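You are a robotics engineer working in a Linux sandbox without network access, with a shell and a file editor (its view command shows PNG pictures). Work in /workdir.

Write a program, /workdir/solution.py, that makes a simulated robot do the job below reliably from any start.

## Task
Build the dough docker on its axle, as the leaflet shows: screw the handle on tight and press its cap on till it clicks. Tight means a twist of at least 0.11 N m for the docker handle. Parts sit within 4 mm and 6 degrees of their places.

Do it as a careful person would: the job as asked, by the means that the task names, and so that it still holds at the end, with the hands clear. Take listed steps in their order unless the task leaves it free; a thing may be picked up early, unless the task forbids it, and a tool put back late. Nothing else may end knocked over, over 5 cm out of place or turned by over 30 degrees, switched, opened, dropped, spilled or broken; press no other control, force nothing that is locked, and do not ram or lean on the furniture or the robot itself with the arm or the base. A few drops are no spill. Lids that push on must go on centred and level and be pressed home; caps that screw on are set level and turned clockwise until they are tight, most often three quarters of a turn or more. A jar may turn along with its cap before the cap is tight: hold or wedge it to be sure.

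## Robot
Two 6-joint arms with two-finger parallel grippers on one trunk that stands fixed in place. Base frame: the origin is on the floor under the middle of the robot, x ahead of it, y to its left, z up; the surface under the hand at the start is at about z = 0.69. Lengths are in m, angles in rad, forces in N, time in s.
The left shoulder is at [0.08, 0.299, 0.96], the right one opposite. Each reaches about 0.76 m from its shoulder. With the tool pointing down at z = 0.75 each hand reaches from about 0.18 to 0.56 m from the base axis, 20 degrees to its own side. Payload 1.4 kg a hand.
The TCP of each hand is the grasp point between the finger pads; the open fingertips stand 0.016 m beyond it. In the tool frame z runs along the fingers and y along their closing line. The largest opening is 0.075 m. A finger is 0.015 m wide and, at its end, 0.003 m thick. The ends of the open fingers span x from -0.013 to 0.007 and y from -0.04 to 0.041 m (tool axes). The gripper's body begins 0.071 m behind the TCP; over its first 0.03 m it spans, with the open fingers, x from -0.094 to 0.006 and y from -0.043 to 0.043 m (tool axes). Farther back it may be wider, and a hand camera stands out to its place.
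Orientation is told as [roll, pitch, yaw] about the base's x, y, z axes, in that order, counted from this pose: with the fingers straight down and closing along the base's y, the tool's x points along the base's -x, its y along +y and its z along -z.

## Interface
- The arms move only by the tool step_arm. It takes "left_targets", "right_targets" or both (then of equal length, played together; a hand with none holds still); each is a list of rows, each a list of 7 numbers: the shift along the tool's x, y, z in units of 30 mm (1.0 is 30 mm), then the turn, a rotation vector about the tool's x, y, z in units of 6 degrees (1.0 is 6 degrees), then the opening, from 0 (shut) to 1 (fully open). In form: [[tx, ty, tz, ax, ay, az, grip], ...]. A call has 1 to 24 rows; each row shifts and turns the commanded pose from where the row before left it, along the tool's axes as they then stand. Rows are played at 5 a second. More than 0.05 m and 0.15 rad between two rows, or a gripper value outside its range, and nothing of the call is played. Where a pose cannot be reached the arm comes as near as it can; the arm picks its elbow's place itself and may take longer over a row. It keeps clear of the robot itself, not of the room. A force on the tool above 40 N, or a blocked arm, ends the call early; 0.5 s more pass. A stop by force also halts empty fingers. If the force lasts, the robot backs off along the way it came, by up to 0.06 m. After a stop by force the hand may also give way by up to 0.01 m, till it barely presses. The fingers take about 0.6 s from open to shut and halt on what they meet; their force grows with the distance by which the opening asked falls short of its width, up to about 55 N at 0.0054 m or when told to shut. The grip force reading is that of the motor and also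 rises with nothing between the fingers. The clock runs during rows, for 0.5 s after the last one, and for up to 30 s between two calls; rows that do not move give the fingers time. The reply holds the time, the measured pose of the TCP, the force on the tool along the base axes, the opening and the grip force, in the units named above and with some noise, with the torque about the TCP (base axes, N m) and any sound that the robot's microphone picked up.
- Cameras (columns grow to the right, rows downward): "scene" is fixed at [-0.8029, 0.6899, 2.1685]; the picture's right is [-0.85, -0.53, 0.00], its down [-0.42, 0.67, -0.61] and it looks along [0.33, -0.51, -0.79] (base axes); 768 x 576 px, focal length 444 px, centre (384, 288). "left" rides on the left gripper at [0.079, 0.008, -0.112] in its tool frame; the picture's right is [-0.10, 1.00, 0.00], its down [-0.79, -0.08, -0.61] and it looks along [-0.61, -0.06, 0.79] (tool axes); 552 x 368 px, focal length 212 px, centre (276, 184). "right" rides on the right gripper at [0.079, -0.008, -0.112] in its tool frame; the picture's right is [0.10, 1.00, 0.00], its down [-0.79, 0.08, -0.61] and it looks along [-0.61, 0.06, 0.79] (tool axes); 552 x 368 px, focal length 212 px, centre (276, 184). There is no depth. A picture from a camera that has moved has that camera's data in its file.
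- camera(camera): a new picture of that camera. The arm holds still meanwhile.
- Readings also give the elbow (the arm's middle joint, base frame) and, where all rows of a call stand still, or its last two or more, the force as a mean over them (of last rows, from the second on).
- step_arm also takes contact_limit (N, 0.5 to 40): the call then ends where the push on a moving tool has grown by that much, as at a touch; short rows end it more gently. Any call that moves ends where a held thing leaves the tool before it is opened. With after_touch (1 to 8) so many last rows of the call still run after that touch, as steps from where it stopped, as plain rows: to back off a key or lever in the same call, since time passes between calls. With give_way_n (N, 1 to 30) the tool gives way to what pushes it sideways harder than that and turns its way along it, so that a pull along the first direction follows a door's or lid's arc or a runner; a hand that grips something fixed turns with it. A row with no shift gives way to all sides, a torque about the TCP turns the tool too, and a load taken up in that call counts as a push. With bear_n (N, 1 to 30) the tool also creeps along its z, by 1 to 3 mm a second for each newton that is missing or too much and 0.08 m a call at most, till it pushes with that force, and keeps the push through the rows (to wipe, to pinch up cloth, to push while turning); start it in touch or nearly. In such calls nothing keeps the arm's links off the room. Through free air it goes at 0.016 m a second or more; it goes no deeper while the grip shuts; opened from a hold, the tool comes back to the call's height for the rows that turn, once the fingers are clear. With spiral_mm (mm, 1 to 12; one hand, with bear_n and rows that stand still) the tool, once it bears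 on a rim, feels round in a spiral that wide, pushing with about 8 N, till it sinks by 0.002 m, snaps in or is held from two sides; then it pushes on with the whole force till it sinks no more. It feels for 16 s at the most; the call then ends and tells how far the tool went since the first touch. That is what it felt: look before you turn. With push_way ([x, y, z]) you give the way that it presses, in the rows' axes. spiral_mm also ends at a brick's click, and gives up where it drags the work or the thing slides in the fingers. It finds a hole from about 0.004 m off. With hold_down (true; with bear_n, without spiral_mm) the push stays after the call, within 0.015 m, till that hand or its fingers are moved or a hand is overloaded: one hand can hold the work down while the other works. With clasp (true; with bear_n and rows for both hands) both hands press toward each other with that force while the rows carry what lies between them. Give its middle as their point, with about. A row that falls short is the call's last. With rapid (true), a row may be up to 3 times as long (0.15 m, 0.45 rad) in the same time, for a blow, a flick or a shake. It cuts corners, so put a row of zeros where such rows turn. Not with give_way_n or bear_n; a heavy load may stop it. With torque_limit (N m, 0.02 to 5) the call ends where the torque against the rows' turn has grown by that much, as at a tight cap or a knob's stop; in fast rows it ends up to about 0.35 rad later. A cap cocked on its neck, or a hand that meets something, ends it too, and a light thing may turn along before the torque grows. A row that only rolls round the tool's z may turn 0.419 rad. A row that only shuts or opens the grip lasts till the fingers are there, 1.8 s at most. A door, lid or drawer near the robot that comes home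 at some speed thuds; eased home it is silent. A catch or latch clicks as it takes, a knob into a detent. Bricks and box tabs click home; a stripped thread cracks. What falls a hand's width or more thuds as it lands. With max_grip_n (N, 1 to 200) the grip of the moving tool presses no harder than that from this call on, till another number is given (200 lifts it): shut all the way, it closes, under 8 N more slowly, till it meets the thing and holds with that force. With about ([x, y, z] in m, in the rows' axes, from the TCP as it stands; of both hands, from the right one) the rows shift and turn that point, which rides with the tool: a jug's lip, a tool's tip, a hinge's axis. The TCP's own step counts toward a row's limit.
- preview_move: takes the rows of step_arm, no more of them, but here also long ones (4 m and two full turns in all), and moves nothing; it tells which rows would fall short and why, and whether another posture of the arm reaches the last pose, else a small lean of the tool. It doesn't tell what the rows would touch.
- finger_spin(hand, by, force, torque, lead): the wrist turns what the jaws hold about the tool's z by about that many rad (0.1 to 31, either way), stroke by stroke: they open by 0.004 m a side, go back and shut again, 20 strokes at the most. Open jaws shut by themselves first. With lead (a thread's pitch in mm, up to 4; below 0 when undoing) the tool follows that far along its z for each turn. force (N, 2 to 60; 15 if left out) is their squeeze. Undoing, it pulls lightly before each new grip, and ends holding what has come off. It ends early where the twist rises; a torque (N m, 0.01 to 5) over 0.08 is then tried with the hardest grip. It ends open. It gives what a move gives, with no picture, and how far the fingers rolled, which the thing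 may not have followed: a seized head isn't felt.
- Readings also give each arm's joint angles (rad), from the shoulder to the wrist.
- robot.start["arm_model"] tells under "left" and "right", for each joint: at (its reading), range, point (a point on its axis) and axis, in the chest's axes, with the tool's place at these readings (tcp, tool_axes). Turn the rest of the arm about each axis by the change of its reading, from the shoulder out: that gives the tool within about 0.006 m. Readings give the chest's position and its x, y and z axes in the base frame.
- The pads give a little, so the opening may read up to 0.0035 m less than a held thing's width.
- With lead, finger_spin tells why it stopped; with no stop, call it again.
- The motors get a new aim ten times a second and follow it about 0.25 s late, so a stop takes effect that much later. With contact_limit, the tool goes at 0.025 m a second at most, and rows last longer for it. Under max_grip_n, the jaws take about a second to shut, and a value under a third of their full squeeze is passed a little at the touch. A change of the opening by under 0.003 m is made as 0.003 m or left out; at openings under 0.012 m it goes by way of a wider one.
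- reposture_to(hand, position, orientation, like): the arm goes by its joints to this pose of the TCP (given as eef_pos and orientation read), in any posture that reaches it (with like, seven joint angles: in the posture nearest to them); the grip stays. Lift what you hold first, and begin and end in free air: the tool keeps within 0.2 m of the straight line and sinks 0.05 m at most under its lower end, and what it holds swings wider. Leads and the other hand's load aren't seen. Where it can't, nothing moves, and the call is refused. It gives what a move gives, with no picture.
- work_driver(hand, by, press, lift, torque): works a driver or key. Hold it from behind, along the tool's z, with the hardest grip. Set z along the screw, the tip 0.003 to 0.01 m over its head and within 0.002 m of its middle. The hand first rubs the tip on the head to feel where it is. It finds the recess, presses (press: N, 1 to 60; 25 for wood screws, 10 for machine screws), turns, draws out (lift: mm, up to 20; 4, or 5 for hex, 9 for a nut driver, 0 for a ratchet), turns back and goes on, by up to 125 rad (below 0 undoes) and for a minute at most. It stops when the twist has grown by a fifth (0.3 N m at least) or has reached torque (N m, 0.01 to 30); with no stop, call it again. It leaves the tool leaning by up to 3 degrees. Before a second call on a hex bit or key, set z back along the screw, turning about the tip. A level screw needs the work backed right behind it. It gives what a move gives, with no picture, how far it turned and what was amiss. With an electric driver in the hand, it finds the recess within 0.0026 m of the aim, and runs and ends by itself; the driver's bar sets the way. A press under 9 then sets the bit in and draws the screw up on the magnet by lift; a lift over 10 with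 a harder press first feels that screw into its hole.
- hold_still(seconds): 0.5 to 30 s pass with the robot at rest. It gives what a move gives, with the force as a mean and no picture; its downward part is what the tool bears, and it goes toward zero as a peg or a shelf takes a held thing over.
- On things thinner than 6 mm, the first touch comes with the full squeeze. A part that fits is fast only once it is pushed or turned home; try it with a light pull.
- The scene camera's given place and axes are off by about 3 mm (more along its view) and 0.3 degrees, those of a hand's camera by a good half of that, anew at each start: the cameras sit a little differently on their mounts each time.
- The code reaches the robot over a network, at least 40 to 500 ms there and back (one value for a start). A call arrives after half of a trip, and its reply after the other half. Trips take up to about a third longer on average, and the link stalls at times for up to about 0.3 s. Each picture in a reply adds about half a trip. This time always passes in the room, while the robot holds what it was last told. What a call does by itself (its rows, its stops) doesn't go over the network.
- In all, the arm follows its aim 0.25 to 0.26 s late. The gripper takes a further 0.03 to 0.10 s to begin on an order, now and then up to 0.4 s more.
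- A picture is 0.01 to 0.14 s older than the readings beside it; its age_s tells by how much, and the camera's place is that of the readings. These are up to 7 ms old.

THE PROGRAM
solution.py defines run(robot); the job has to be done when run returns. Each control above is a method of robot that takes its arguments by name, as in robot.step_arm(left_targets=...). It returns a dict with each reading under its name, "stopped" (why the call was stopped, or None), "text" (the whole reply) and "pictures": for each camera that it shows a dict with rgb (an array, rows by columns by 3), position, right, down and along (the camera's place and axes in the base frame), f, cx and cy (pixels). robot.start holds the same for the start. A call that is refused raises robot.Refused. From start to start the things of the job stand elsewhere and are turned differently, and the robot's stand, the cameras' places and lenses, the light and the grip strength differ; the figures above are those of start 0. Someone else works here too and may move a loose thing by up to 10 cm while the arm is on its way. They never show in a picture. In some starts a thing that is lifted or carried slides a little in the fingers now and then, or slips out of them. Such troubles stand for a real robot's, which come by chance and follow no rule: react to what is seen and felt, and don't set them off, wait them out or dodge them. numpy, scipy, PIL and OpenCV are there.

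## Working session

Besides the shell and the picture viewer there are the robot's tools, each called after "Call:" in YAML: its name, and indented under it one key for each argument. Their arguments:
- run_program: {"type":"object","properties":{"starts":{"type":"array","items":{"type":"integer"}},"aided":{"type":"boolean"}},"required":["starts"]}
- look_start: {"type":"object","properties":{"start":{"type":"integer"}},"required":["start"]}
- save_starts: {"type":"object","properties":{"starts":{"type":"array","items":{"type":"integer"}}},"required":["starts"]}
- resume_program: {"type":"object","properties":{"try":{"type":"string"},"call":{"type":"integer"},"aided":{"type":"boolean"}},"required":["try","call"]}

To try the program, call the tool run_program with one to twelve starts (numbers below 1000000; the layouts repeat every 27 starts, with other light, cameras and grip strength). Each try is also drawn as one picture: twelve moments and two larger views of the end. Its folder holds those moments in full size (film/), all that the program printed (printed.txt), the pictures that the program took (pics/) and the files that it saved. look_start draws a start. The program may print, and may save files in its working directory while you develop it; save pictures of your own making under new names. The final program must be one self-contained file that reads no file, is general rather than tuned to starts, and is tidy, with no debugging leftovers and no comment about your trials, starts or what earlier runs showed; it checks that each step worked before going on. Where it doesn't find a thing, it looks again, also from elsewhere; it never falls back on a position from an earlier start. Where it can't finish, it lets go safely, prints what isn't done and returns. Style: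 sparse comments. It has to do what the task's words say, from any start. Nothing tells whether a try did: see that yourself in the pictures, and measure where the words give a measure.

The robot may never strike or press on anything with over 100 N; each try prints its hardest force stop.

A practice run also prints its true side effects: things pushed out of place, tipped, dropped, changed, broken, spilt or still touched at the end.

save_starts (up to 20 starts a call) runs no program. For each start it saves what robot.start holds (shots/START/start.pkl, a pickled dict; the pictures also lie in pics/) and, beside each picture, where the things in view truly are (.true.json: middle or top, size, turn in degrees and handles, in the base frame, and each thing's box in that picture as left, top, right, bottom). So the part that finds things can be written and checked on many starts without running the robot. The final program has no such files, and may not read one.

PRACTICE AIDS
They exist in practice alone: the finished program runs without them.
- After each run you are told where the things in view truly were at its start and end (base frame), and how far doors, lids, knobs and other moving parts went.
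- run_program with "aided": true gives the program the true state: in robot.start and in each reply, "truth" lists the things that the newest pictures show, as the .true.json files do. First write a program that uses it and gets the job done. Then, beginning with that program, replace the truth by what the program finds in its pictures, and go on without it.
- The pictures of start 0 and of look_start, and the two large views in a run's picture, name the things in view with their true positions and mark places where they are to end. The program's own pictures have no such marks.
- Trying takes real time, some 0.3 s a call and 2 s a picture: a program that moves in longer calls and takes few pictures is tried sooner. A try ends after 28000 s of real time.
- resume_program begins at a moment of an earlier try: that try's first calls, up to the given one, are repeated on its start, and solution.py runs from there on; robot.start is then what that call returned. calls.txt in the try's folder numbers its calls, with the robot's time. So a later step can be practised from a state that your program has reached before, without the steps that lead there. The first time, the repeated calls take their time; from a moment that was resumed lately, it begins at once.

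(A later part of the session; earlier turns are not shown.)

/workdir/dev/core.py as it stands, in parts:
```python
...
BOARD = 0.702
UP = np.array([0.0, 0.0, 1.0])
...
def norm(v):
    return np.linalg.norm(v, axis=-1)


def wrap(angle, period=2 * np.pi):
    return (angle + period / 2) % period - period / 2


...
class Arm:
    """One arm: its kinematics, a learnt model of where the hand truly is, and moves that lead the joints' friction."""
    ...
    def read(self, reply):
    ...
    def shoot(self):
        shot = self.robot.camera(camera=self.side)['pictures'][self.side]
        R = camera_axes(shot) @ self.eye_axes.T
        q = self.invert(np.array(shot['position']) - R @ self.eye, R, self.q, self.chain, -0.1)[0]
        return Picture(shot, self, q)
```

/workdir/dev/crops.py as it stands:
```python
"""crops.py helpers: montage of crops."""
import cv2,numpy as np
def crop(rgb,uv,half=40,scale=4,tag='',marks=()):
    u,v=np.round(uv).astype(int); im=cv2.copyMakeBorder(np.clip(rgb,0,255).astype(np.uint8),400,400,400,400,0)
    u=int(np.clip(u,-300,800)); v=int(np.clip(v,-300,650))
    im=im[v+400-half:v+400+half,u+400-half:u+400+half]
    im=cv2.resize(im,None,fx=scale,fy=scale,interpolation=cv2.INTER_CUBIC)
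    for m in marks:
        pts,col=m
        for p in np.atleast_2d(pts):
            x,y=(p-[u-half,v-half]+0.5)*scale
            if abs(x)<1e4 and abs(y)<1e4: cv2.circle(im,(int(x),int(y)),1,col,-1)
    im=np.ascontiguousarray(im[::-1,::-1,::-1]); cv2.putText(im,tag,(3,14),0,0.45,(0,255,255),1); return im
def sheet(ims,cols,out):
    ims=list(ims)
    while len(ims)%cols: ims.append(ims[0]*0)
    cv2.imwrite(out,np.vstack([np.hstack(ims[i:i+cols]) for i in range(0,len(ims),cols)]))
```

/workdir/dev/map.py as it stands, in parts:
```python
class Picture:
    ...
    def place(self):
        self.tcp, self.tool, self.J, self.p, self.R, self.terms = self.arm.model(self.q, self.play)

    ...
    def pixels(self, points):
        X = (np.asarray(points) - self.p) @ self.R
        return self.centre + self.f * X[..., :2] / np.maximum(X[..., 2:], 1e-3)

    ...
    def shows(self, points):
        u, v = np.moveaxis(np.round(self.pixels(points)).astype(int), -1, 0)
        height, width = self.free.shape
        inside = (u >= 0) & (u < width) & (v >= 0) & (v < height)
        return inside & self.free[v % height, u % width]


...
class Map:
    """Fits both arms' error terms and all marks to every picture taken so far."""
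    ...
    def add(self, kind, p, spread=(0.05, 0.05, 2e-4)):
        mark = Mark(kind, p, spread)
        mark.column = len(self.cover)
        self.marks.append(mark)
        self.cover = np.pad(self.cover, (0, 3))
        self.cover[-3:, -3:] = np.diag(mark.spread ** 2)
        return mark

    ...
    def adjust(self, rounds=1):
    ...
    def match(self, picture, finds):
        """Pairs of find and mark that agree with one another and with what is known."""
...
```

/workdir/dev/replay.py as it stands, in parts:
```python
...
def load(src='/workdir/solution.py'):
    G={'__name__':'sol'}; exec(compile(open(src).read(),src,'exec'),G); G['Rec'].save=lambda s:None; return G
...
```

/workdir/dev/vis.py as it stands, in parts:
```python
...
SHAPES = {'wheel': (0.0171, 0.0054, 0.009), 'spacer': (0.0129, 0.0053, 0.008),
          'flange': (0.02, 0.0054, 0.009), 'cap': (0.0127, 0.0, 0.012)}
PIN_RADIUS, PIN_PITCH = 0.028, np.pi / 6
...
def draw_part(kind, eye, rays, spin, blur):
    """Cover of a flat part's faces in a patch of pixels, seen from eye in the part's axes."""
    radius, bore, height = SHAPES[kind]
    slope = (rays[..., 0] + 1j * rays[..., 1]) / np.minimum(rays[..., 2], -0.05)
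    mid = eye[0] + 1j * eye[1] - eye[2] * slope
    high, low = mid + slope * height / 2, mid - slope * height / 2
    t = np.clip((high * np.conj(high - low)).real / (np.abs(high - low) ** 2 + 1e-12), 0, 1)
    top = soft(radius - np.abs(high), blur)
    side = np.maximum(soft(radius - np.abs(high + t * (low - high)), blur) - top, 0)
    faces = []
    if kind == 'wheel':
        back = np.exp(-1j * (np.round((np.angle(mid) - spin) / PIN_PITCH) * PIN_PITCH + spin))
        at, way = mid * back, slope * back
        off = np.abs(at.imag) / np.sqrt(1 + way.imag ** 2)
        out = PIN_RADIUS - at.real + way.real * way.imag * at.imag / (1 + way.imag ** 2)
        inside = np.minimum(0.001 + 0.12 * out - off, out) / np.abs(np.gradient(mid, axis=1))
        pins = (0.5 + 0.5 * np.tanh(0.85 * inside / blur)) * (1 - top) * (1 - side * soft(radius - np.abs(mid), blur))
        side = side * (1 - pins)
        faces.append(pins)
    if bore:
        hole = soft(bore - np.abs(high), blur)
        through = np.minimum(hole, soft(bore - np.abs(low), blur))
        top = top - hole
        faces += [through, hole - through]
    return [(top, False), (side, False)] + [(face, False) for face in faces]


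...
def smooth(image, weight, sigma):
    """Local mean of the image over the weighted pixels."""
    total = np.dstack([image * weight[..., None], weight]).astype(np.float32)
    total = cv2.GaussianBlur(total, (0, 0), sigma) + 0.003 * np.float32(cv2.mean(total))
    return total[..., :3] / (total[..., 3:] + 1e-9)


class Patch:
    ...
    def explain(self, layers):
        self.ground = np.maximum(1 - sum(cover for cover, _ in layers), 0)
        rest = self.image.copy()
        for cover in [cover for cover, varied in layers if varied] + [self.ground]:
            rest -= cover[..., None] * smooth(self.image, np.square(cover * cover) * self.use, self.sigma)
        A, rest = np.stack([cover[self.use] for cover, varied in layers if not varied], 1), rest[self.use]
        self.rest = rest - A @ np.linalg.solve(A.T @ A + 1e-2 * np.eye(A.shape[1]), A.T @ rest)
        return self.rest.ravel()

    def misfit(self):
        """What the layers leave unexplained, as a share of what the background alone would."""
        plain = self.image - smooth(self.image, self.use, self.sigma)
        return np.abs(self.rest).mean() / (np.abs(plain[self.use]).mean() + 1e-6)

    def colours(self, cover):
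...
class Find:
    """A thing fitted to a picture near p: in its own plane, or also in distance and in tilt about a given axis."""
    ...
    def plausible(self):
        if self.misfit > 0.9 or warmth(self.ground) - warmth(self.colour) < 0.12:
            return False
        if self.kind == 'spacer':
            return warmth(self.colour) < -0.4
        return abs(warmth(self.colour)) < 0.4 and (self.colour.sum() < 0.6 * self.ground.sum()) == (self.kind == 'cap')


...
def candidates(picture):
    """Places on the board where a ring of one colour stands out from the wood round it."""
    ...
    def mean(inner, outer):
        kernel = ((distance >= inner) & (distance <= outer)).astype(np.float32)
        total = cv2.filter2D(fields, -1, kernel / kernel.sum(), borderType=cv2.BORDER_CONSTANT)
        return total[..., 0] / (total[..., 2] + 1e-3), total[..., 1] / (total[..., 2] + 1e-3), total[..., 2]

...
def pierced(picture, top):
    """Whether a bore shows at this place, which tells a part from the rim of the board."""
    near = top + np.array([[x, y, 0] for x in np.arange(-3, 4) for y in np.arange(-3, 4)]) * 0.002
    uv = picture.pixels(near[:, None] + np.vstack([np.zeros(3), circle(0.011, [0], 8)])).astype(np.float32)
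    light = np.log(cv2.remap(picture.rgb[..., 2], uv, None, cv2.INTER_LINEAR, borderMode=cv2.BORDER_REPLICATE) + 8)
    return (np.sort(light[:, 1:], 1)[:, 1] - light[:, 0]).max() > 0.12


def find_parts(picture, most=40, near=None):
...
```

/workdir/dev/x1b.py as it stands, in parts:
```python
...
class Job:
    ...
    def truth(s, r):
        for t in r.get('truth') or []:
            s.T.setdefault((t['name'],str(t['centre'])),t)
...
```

```bash
cd /workdir; cat > dev/harness.py <<'E'
"""Pictures of a logged run with a map fitted to them and tied to the truth."""
import sys,pickle,glob,os,time
sys.path.insert(0,'/workdir/dev')
from crops import *
exec(''.join(open('/workdir/dev/%s.py'%n).read() for n in('core','map','vis')))
NM={'pin wheel':'wheel','spacer ring':'spacer','end flange':'flange','handle cap':'cap','docker handle':'handle','docker axle':'axle'}
np.set_printoptions(precision=4,suppress=True,linewidth=200)
class Rb: pass
def pictures(run):
    L=pickle.load(open(glob.glob('/workdir/runs/%s*'%run)[0]+'/log.pkl','rb'))
    rb=Rb(); rb.start=L[0][2]; arms=[Arm(rb,'left'),Arm(rb,'right')]; out=[]
    for i,(n,kw,r) in enumerate(L):
        if n=='camera' and kw['camera']!='scene':
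            a=arms[kw['camera']=='right']; c=r['pictures'][a.side]
            rb.camera=lambda camera:{'pictures':{camera:dict(c,rgb=cv2.imdecode(c['rgb'],1))}}
            p=a.shoot(); p.i=i; p.width=a.width; p.truth=[dict(t,kind=NM[t['name']]) for t in r.get('truth') or [] if t['name'] in NM]; out.append(p)
        elif n!='start' and 'left_eef_pos' in r or n!='start' and 'right_eef_pos' in r:
            for a in arms:
                if a.side+'_targets' in kw or kw.get('hand')==a.side: a.read(r)
    return arms,out
def calibrated(run):
    f='/tmp/cal_%s.pkl'%run; arms,P=pictures(run)
    if os.path.exists(f): th=pickle.load(open(f,'rb'))
    else:
        M=Map(arms)
        for p in P:
            p.place()
            for t in p.truth:
                c=np.array(t['centre'])
                if t['kind'] in SHAPES and c[2]<0.712 and not any(norm(m.p-c)<0.0015 for m in M.marks):
                    for m in M.marks:
                        if norm(m.p-c)<0.015: m.here=False
                    c[2]=BOARD+SHAPES[t['kind']][2]/2; M.add(t['kind'],c,(4e-4,4e-4,2e-4))
            F=[f for f in find_parts(p) if p.width>0.045 or norm(f.uv-p.pixels(p.tcp))>45]
            for k,m in M.match(p,F).items(): p.seen.append((m,F[k].uv,0.15+0.6*F[k].misfit))
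            M.pictures.append(p); M.adjust(2)
        M.adjust(3); th=[a.theta for a in arms]; pickle.dump(th,open(f,'wb'))
    for a,t in zip(arms,th): a.theta=t
    for p in P: p.place()
    return arms,P
def outline(p,f):
    pts=[]
    for c,_ in f.layers:
        m=cv2.resize(c,None,fx=4,fy=4)>0.5; e=m&~cv2.erode(m.astype(np.uint8),np.ones((3,3))).astype(bool)
        pts.append((np.argwhere(e)[::7,::-1]+0.5)/4-0.5+f.patch.uv[0,0])
    return np.vstack(pts),(255,0,0)
E
cat > /tmp/t8.py <<'E'
exec(open('/workdir/dev/harness.py').read())
arms,P=calibrated(sys.argv[1]); ims=[]; rng=np.random.default_rng(0); far=[]
for p in P:
    for t in p.truth:
        k=t['kind']; c=np.array(t['centre'])
        if k not in SHAPES or not p.shows(c+0.004*UP): continue
        if c[2]<0.712: c[2]=BOARD+SHAPES[k][2]/2
        t0=time.time(); f=Find(p,k,c+np.r_[rng.uniform(-.003,.003,2),0],reach=0.006); dt=time.time()-t0
        if f.misfit>5: continue
        d=norm(c-p.p)
        if d>0.22: far.append((k,f.misfit,norm(f.uv-p.pixels(c)),f.plausible())); continue
        print(p.i,k,'d %.3f q %.2f'%(d,f.misfit),f.plausible(),(f.p-c)[:2]*1e3,'spin %.1f'%np.degrees(wrap(f.spin-np.radians(t['yaw']),PIN_PITCH)) if k=='wheel' else '','tilt',t['tilt'],'%.2fs'%dt)
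        ims.append(crop(p.rgb,f.uv,48,2,'%d %.2f'%(p.i,f.misfit),[outline(p,f)]))
for k in SHAPES:
    a=np.array([x[1:] for x in far if x[0]==k])
    if len(a): print(k,len(a),'misfit',np.percentile(a[:,0],[10,50,90,100]),'px',np.percentile(a[:,1],[50,90,100]),a[:,2].mean())
sheet(ims[:48],8,sys.argv[2])
E
time python3 /tmp/t8.py 010 /tmp/v110.png
```

```text
39 flange d 0.188 q 0.71 True [-0.115   0.0432]  tilt 0 0.03s
39 wheel d 0.176 q 0.52 True [ 0.4958 -0.3117] spin -0.1 tilt 0 0.17s
41 flange d 0.153 q 0.80 True [-0.4632  0.2027]  tilt 0 0.03s
41 wheel d 0.143 q 0.65 True [ 0.1375 -0.2178] spin -0.2 tilt 0 0.17s
43 flange d 0.146 q 0.84 True [-0.0919  0.345 ]  tilt 0 0.02s
43 wheel d 0.134 q 0.71 True [0.3698 0.1443] spin 0.1 tilt 0 0.23s
46 flange d 0.145 q 0.85 True [ 0.041  -0.2456]  tilt 1 0.03s
46 wheel d 0.168 q 0.59 True [ 0.271  -0.0746] spin 0.3 tilt 0 0.13s
50 wheel d 0.182 q 0.78 True [0.1409 0.1454] spin 0.0 tilt 0 0.08s
52 wheel d 0.159 q 0.97 False [0.1031 0.1691] spin 0.1 tilt 0 0.09s
54 wheel d 0.147 q 1.07 False [0.6922 0.1806] spin 0.1 tilt 0 0.12s
57 wheel d 0.145 q 1.48 False [-0.3226  2.6531] spin -9.2 tilt 11 0.16s
61 wheel d 0.144 q 1.12 False [-1.027  -3.6312] spin -12.3 tilt 12 0.11s
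63 wheel d 0.143 q 1.11 False [-0.0127 -2.5167] spin 2.2 tilt 12 0.17s
65 wheel d 0.143 q 1.12 False [ 0.1156 -2.7072] spin -11.6 tilt 12 0.16s
67 wheel d 0.144 q 1.12 False [ 0.3755 -3.2929] spin -12.1 tilt 13 0.15s
69 wheel d 0.144 q 1.13 False [-1.1054 -2.7193] spin -14.4 tilt 13 0.12s
71 wheel d 0.143 q 1.14 False [-2.7919 -0.706 ] spin 14.7 tilt 12 0.17s
78 spacer d 0.185 q 0.71 True [-0.2379 -0.0627]  tilt 0 0.03s
78 spacer d 0.182 q 0.67 True [ 0.1389 -0.0173]  tilt 0 0.02s
80 spacer d 0.201 q 0.72 True [-0.4696  0.5495]  tilt 0 0.02s
80 spacer d 0.207 q 0.65 True [0.1285 0.2802]  tilt 0 0.02s
80 spacer d 0.161 q 0.73 True [-0.2067  0.3674]  tilt 0 0.03s
80 spacer d 0.158 q 0.76 True [0.2965 0.2709]  tilt 0 0.02s
82 spacer d 0.196 q 0.76 True [-0.3584  0.0041]  tilt 0 0.02s
82 spacer d 0.154 q 0.78 True [-0.0355 -0.0495]  tilt 0 0.05s
82 spacer d 0.151 q 0.82 True [ 0.3954 -0.3316]  tilt 0 0.02s
85 spacer d 0.184 q 0.70 True [ 0.5166 -0.3878]  tilt 0 0.03s
85 spacer d 0.150 q 0.86 True [ 1.6524 -1.5182]  tilt 1 0.03s
89 spacer d 0.149 q 0.88 True [1.3977 1.2235]  tilt 1 0.02s
90 spacer d 0.149 q 0.88 True [1.39   1.2627]  tilt 1 0.02s
92 spacer d 0.149 q 0.88 True [1.5447 0.5064]  tilt 1 0.02s
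94 spacer d 0.150 q 0.96 False [2.1377 0.5178]  tilt 1 0.04s
96 spacer d 0.150 q 1.14 False [1.2024 0.266 ]  tilt 1 0.03s
98 wheel d 0.206 q 0.68 True [0.4985 0.0719] spin 0.3 tilt 1 0.06s
98 spacer d 0.149 q 1.20 False [ 1.8624 -0.8652]  tilt 1 0.04s
104 wheel d 0.183 q 0.60 True [-0.3777 -0.4013] spin -0.1 tilt 0 0.07s
106 wheel d 0.160 q 1.05 False [ 0.1528 -0.4201] spin 0.1 tilt 0 0.08s
108 wheel d 0.148 q 1.11 False [ 0.0691 -0.2247] spin -0.3 tilt 0 0.13s
111 wheel d 0.147 q 1.16 False [1.6364 0.611 ] spin -0.4 tilt 2 0.12s
115 wheel d 0.146 q 0.90 False [ 1.2809 -0.7707] spin -0.5 tilt 1 0.16s
121 wheel d 0.146 q 0.91 False [ 0.8662 -1.0032] spin -0.7 tilt 1 0.07s
123 wheel d 0.146 q 0.90 False [ 1.353  -0.6338] spin -0.7 tilt 1 0.14s
125 wheel d 0.145 q 0.91 False [ 1.1569 -0.8525] spin -0.3 tilt 1 0.06s
127 wheel d 0.146 q 0.95 False [ 0.9546 -0.6243] spin -0.5 tilt 1 0.10s
129 wheel d 0.203 q 0.85 False [0.637 0.113] spin 0.1 tilt 1 0.07s
129 wheel d 0.146 q 0.93 False [0.7023 0.0163] spin 0.0 tilt 2 0.10s
129 spacer d 0.196 q 1.02 False [ 0.5854 -0.7558]  tilt 1 0.03s
135 wheel d 0.186 q 0.49 True [-0.1938 -0.1668] spin 0.1 tilt 0 0.09s
137 wheel d 0.159 q 0.98 False [ 0.048  -0.1432] spin -0.3 tilt 0 0.08s
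139 wheel d 0.150 q 1.15 False [ 0.2639 -0.2596] spin -0.5 tilt 0 0.14s
142 wheel d 0.150 q 1.32 False [ 0.4343 -0.1229] spin -11.2 tilt 1 0.14s
146 wheel d 0.149 q 1.04 False [1.4321 0.7702] spin -0.2 tilt 1 0.09s
150 wheel d 0.150 q 1.03 False [0.5991 0.3138] spin 0.2 tilt 1 0.08s
152 wheel d 0.149 q 1.04 False [ 1.177  -0.2532] spin -0.1 tilt 1 0.09s
154 wheel d 0.149 q 1.05 False [ 1.446  -0.6165] spin -0.3 tilt 1 0.09s
156 wheel d 0.150 q 1.06 False [ 0.5532 -0.5616] spin -0.8 tilt 1 0.07s
158 wheel d 0.205 q 1.02 False [0.6437 0.3872] spin 0.6 tilt 1 0.07s
158 wheel d 0.191 q 0.91 False [ 0.5746 -0.357 ] spin -0.3 tilt 1 0.07s
158 wheel d 0.150 q 1.03 False [ 0.9594 -0.7258] spin -0.5 tilt 1 0.08s
158 spacer d 0.198 q 1.20 False [-3.5194  7.6544]  tilt 1 0.02s
wheel 70 misfit [0.3863 0.6546 0.9445 1.0377] px [0.4946 1.1207 7.5384] 0.7571428571428571
spacer 239 misfit [0.5551 0.6321 1.1296 1.3372] px [ 0.3426  5.2216 10.0097] 0.6694560669456067
flange 20 misfit [0.3088 0.5034 0.563  0.5663] px [0.2562 0.667  1.1918] 1.0
real	0m42.468s
user	0m49.172s
sys	0m0.587s
```

View /tmp/v110.png

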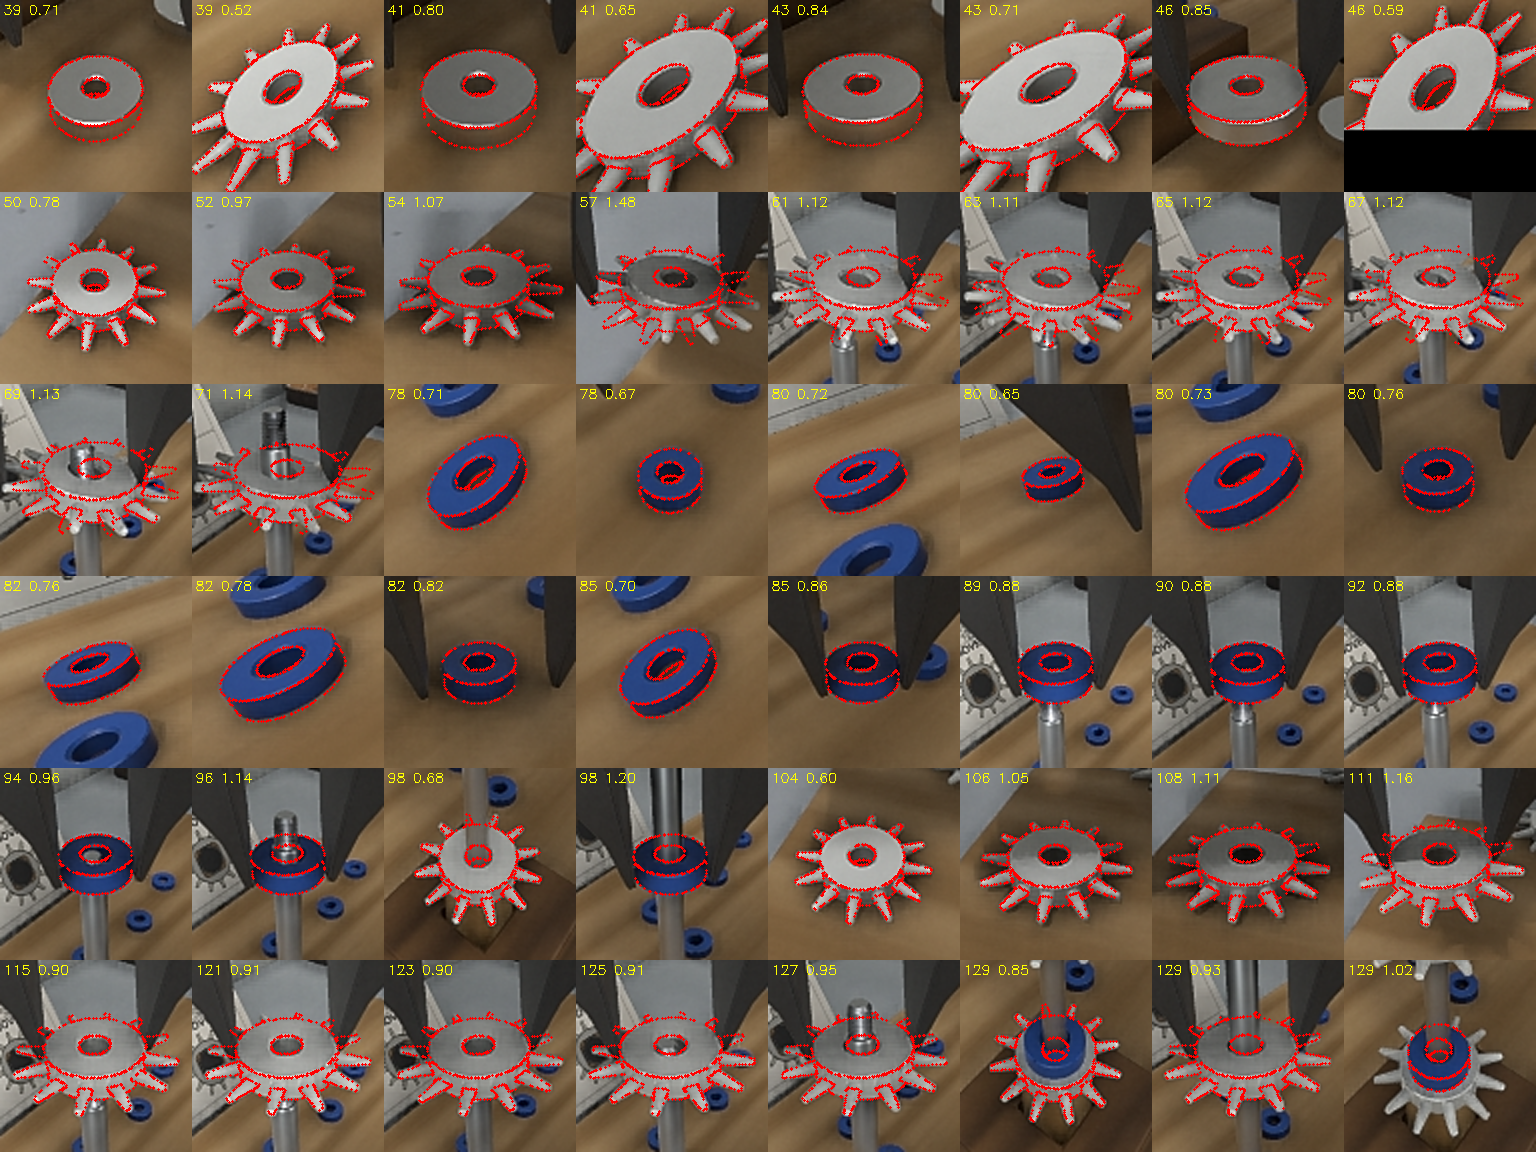

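```bash
cd /workdir; python3 - <<'E'
s=open('dev/vis.py').read()
s=s.replace("return [(top, False), (side, False)] +","return [(top, True), (side, False)] +")
s=s.replace("np.stack([cover[self.use] for cover, varied in layers if not varied], 1), rest[self.use]","np.stack([cover[self.use] for cover, _ in layers], 1), rest[self.use]")
s=s.replace('''        """What the layers leave unexplained, as a share of what the background alone would."""
        plain = self.image - smooth(self.image, self.use, self.sigma)
        return np.abs(self.rest).mean() / (np.abs(plain[self.use]).mean() + 1e-6)
''','''        """The share of the patch's detail that the layers leave unexplained."""
        rest = np.zeros_like(self.image)
        rest[self.use] = self.rest
        left, detail = [(image - smooth(image, self.use, self.sigma))[self.use].std() for image in (rest, self.image)]
        return left / (detail + 1e-6)
''')
open('dev/vis.py','w').write(s)
E
cat > /tmp/t9.py <<'E'
exec(open('/workdir/dev/harness.py').read())
R=[]; ims=[]
for run in sys.argv[2:]:
  arms,P=calibrated(run)
  for p in P:
    if p.width<0.04: continue
    T=[t for t in p.truth if t['kind'] in SHAPES]
    for kinds,top in candidates(p):
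        if len(kinds)>1 and not pierced(p,top): continue
        F=[Find(p,k,np.r_[top[:2],BOARD+SHAPES[k][2]/2]) for k in kinds]; f=min(F,key=lambda f:f.misfit)
        if f.misfit>5 or not f.plausible(): continue
        t=[t for t in T if norm(f.p-t['centre'])<0.012]
        lab='true' if t and t[0]['kind']==f.kind else 'kind' if t else 'none'
        R.append((f.kind,lab,norm(f.p-p.p)<0.22,f.misfit))
        if lab!='true' and f.kind!='cap' or f.misfit>0.66: ims.append(crop(p.rgb,f.uv,32,3,'%s %d %s %s %.2f'%(run,p.i,f.kind[0],lab,f.misfit)))
for key in sorted({r[:3] for r in R}):
    a=[r[3] for r in R if r[:3]==key]; print(key,len(a),np.percentile(a,[0,10,50,90,100]))
sheet(ims[:48],8,sys.argv[1])
E
time python3 /tmp/t9.py /tmp/v111.png 010 009 013
```

```text
('cap', 'none', np.False_) 41 [0.452  0.482  0.621  0.8168 0.8884]
('cap', 'none', np.True_) 8 [0.6651 0.6757 0.7619 0.8387 0.8631]
('flange', 'kind', np.False_) 2 [0.7585 0.7716 0.8238 0.8761 0.8892]
('flange', 'none', np.False_) 84 [0.7059 0.7685 0.8287 0.88   0.8988]
('flange', 'none', np.True_) 1 [0.8372 0.8372 0.8372 0.8372 0.8372]
('flange', 'true', np.False_) 25 [0.236  0.2493 0.4474 0.5707 0.6155]
('flange', 'true', np.True_) 6 [0.5466 0.5813 0.6603 0.7569 0.8319]
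('spacer', 'true', np.False_) 227 [0.3613 0.4175 0.5192 0.6854 0.8777]
('spacer', 'true', np.True_) 17 [0.5243 0.5596 0.6884 0.7195 0.7256]
('wheel', 'none', np.False_) 10 [0.7814 0.812  0.8739 0.8946 0.8979]
('wheel', 'true', np.False_) 43 [0.3015 0.3292 0.4414 0.7164 0.8612]
('wheel', 'true', np.True_) 12 [0.5071 0.5114 0.6329 0.7343 0.7516]
real	1m9.638s
user	1m17.188s
sys	0m0.720s
```

View /tmp/v111.png

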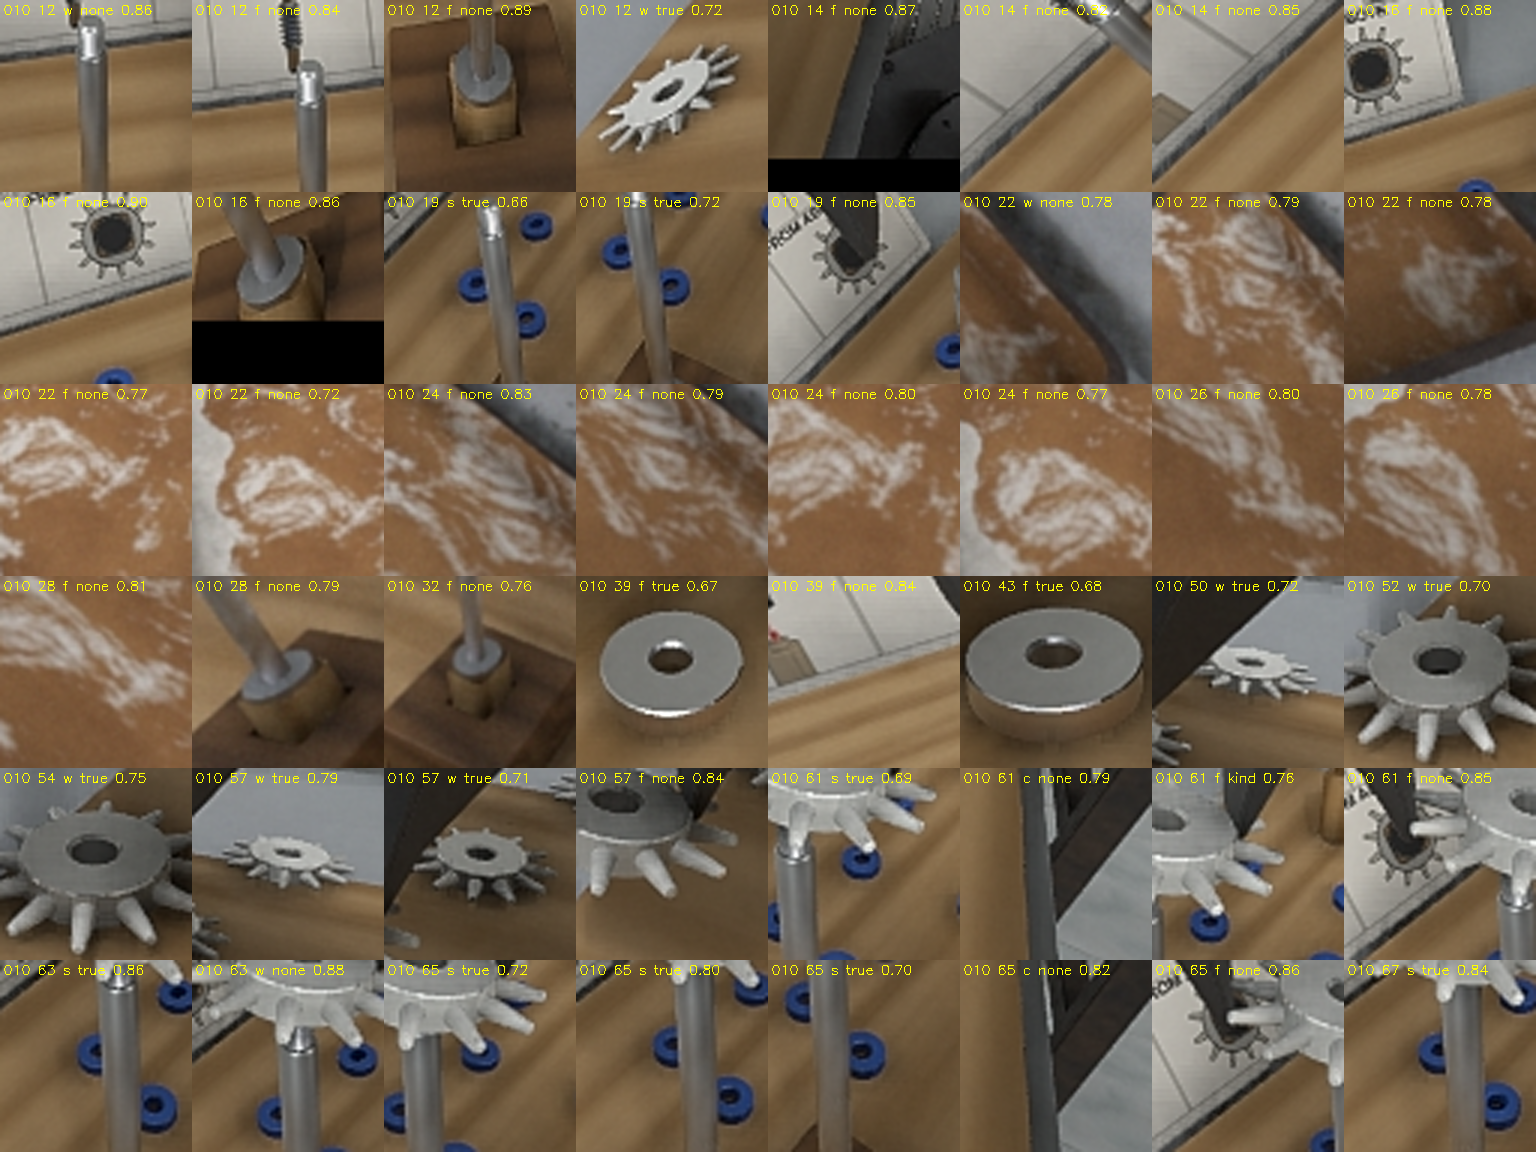

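```bash
cd /workdir; cat > /tmp/t10.py <<'E'
exec(open('/workdir/dev/harness.py').read())
run=sys.argv[1]; kind=sys.argv[2]; arms,P=calibrated(run); ims=[]; rng=np.random.default_rng(0); last=None
fl=max([t['centre'] for p in P[:14] for t in p.truth if t['kind']=='flange'],key=lambda c:c[1]); axle=np.array([fl[0]+0.105,fl[1]-0.035,0.919])
for p in P:
    if p.i>int(sys.argv[4]): break
    if kind=='handle':
        t=[t for t in p.truth if t['kind']=='handle']; last=t[0] if t else last or dict(centre=axle+[0.075,-0.325,-0.182],yaw=-90,tilt=0)
        c=np.array(last['centre']); yaw=np.radians(last['yaw'])
    else: c=axle-(kind=='block')*0.172*UP; yaw=0
    if not p.shows(c): continue
    t0=time.time(); f=Find(p,kind,c+np.r_[rng.uniform(-.004,.004,2),0],reach=0.008); dt=time.time()-t0
    if f.misfit>5: continue
    d=norm(c-p.p)
    print(p.i,'d %.3f q %.2f'%(d,f.misfit),((f.p-c)[:2]*1e3).round(1),(f.uv-p.pixels(c)).round(1),'spin %.1f'%np.degrees(wrap(f.spin-yaw,np.pi/2)),f.colour.round(),f.ground.round(),'%.2fs'%dt)
    ims.append(crop(p.rgb,f.uv,*((24,4) if kind=='tip' or d>0.25 and kind=='handle' else (48,2) if d>0.16 and kind=='handle' else (96,1)),'%d %.2f'%(p.i,f.misfit),[outline(p,f)]))
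sheet(ims[:48],8,sys.argv[3])
E
python3 /tmp/t10.py 013 handle /tmp/v112.png 75; python3 /tmp/t10.py 013 tip /tmp/v113.png 64;python3 /tmp/t10.py 013 block /tmp/v114.png 64; python3 -c "
import cv2,numpy as np
cv2.imwrite('/tmp/v115.png',np.vstack([cv2.imread('/tmp/v11%d.png'%i) for i in (2,3,4)]))"
```

```text
12 d 0.522 q 0.82 [ 3.3 -2.3] [0.4 1.6] spin 2.0 [126.  97.  61.] [115.  91.  60.] 0.07s
14 d 0.567 q 0.84 [-2.9 13.8] [ 1.8 -3.4] spin 1.0 [92. 71. 46.] [96. 76. 50.] 0.05s
16 d 0.481 q 0.89 [-13.7   6.5] [-1.7 -5.5] spin -41.7 [99. 77. 50.] [92. 73. 48.] 0.04s
19 d 0.593 q 0.83 [ 3.9 13.2] [ 3.2 -2.2] spin -9.5 [103.  80.  51.] [122.  97.  65.] 0.05s
22 d 0.484 q 0.80 [1.5 9.8] [ 5.5 -0.6] spin -7.8 [140. 109.  74.] [136. 108.  75.] 0.06s
24 d 0.381 q 0.82 [ 0.1 -0.6] [-0.6  0.3] spin 8.3 [102.  79.  52.] [130. 104.  73.] 0.07s
26 d 0.446 q 0.75 [-0.3 -0.9] [-0.3 -0.3] spin 0.5 [115.  90.  59.] [125. 100.  69.] 0.04s
28 d 0.388 q 0.84 [10.8  0.9] [0.4 6.3] spin 43.6 [137. 108.  72.] [118.  92.  62.] 0.06s
30 d 0.450 q 0.84 [0.9 0.4] [-0.1  0.6] spin -1.1 [118.  92.  60.] [121.  95.  65.] 0.08s
32 d 0.437 q 0.83 [-1.7 -4.1] [-3.4 -2.4] spin -18.3 [110.  84.  54.] [94. 74. 51.] 0.08s
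35 d 0.387 q 0.85 [0.6 8.3] [3.6 5.5] spin -8.3 [122.  96.  64.] [105.  83.  56.] 0.07s
38 d 0.203 q 0.70 [ 1.6 -0.3] [-0.4  1.3] spin 0.7 [142. 111.  72.] [133. 105.  73.] 0.10s
40 d 0.167 q 0.52 [0.7 0.3] [0.3 0.5] spin 0.6 [89. 68. 44.] [114.  91.  64.] 0.12s
42 d 0.142 q 0.66 [ 1.2 -0.3] [-0.5  0.8] spin -3.1 [116.  90.  59.] [120.  96.  68.] 0.15s
45 d 0.142 q 0.67 [1.  0.8] [1.1 0.9] spin 6.0 [123.  94.  61.] [131. 104.  73.] 0.14s
47 d 0.143 q 0.70 [1.1 0.9] [-0.4  1. ] spin 3.5 [107.  83.  54.] [122.  97.  69.] 0.15s
51 d 0.189 q 0.76 [-0.2 -1.1] [-0.7 -1. ] spin -3.1 [99. 75. 48.] [114.  91.  65.] 0.10s
56 d 0.205 q 0.92 [1.4 2.9] [ 3.2 -1.1] spin 24.8 [96. 73. 45.] [90. 70. 46.] 0.11s
58 d 0.166 q 0.66 [ 0.9 -0.8] [0.3 0.8] spin 2.0 [69. 52. 32.] [80. 63. 41.] 0.13s
60 d 0.138 q 0.77 [ 1.3 -1.1] [0.4 1.4] spin -0.3 [87. 66. 41.] [83. 65. 43.] 0.13s
63 d 0.138 q 0.81 [ 4.6 -4. ] [1.6 4.9] spin 38.8 [110.  86.  55.] [95. 76. 51.] 0.17s
65 d 0.148 q 0.80 [-1.7  0.2] [ 0.8 -1.6] spin -9.3 [103.  79.  51.] [122. 100.  72.] 0.16s
67 d 0.148 q 0.81 [-2.6 -1.5] [-1.5 -2.6] spin -10.5 [123.  95.  61.] [143. 115.  82.] 0.17s
70 d 0.148 q 0.81 [-1.8 -0.2] [ 0.2 -1.7] spin -7.1 [126.  98.  63.] [147. 118.  84.] 0.16s
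72 d 0.145 q 0.81 [-0.3  0.5] [ 0.9 -0.2] spin 2.2 [126.  98.  63.] [141. 114.  82.] 0.16s
74 d 0.145 q 0.76 [ 1.7 -1.1] [-2.1  1.3] spin 1.3 [106.  82.  52.] [124. 101.  75.] 0.17s
10 d 0.282 q 0.93 [10.  -1.9] [3.7 4. ] spin 6.3 [100.  98.  96.] [97. 80. 66.] 0.03s
12 d 0.201 q 0.82 [-15.2   2.3] [ -0.5 -13.3] spin -22.9 [103.  93.  80.] [138. 111.  76.] 0.03s
14 d 0.262 q 0.76 [ 0.4 -0.7] [-0.5  0.8] spin -12.0 [98. 96. 91.] [141. 120.  96.] 0.05s
16 d 0.248 q 0.79 [ 1.9 -0.1] [-0.7  1.6] spin 5.6 [91. 88. 83.] [139. 120.  92.] 0.05s
19 d 0.226 q 0.83 [-0.5  2.7] [ 1.  -1.7] spin 6.2 [101.  99.  96.] [106.  84.  57.] 0.02s
28 d 0.354 q 0.81 [ 3.9 -2.2] [-6.6  1.9] spin -4.8 [120. 113. 109.] [142. 120.  95.] 0.05s
30 d 0.400 q 0.84 [-12.8 -22.6] [ 0. -7.] spin -0.0 [119. 117. 113.] [130. 107.  80.] 0.02s
32 d 0.299 q 0.68 [-3.4  2.7] [ 3.5 -0.7] spin 17.9 [122. 109. 104.] [124. 107.  96.] 0.03s
6 d 0.459 q 0.77 [ 0.3 -0.8] [-0.6  0. ] spin 2.2 [60. 43. 29.] [92. 72. 48.] 0.14s
10 d 0.408 q 0.79 [-1.7  0.8] [-0.3 -0.8] spin -0.4 [68. 49. 32.] [95. 75. 50.] 0.07s
12 d 0.346 q 0.74 [ 3.2 -0.2] [0.3 2.7] spin -0.0 [77. 56. 38.] [108.  85.  56.] 0.07s
14 d 0.397 q 0.80 [ 0.  -0.5] [-0.3  0.4] spin 1.3 [82. 60. 40.] [115.  90.  60.] 0.19s
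16 d 0.376 q 0.68 [1.8 0.4] [0.3 1.4] spin 0.3 [77. 56. 38.] [121.  95.  63.] 0.13s
19 d 0.364 q 0.84 [ 1.3 -0.8] [0.5 0.9] spin 3.6 [76. 55. 37.] [103.  81.  54.] 0.18s
28 d 0.451 q 0.66 [1.  0.1] [-0.6  0.7] spin 0.1 [70. 53. 40.] [102.  81.  57.] 0.27s
30 d 0.501 q 0.57 [-0.2 -0.4] [-0.  -0.1] spin 0.3 [68. 51. 38.] [106.  85.  60.] 0.08s
32 d 0.411 q 0.62 [-0.7  0.3] [ 0.4 -0.3] spin 0.9 [67. 50. 37.] [109.  87.  61.] 0.08s
35 d 0.533 q 0.54 [ 0.3 -0.9] [-0.2 -0.2] spin 0.8 [62. 47. 35.] [91. 73. 52.] 0.07s
```

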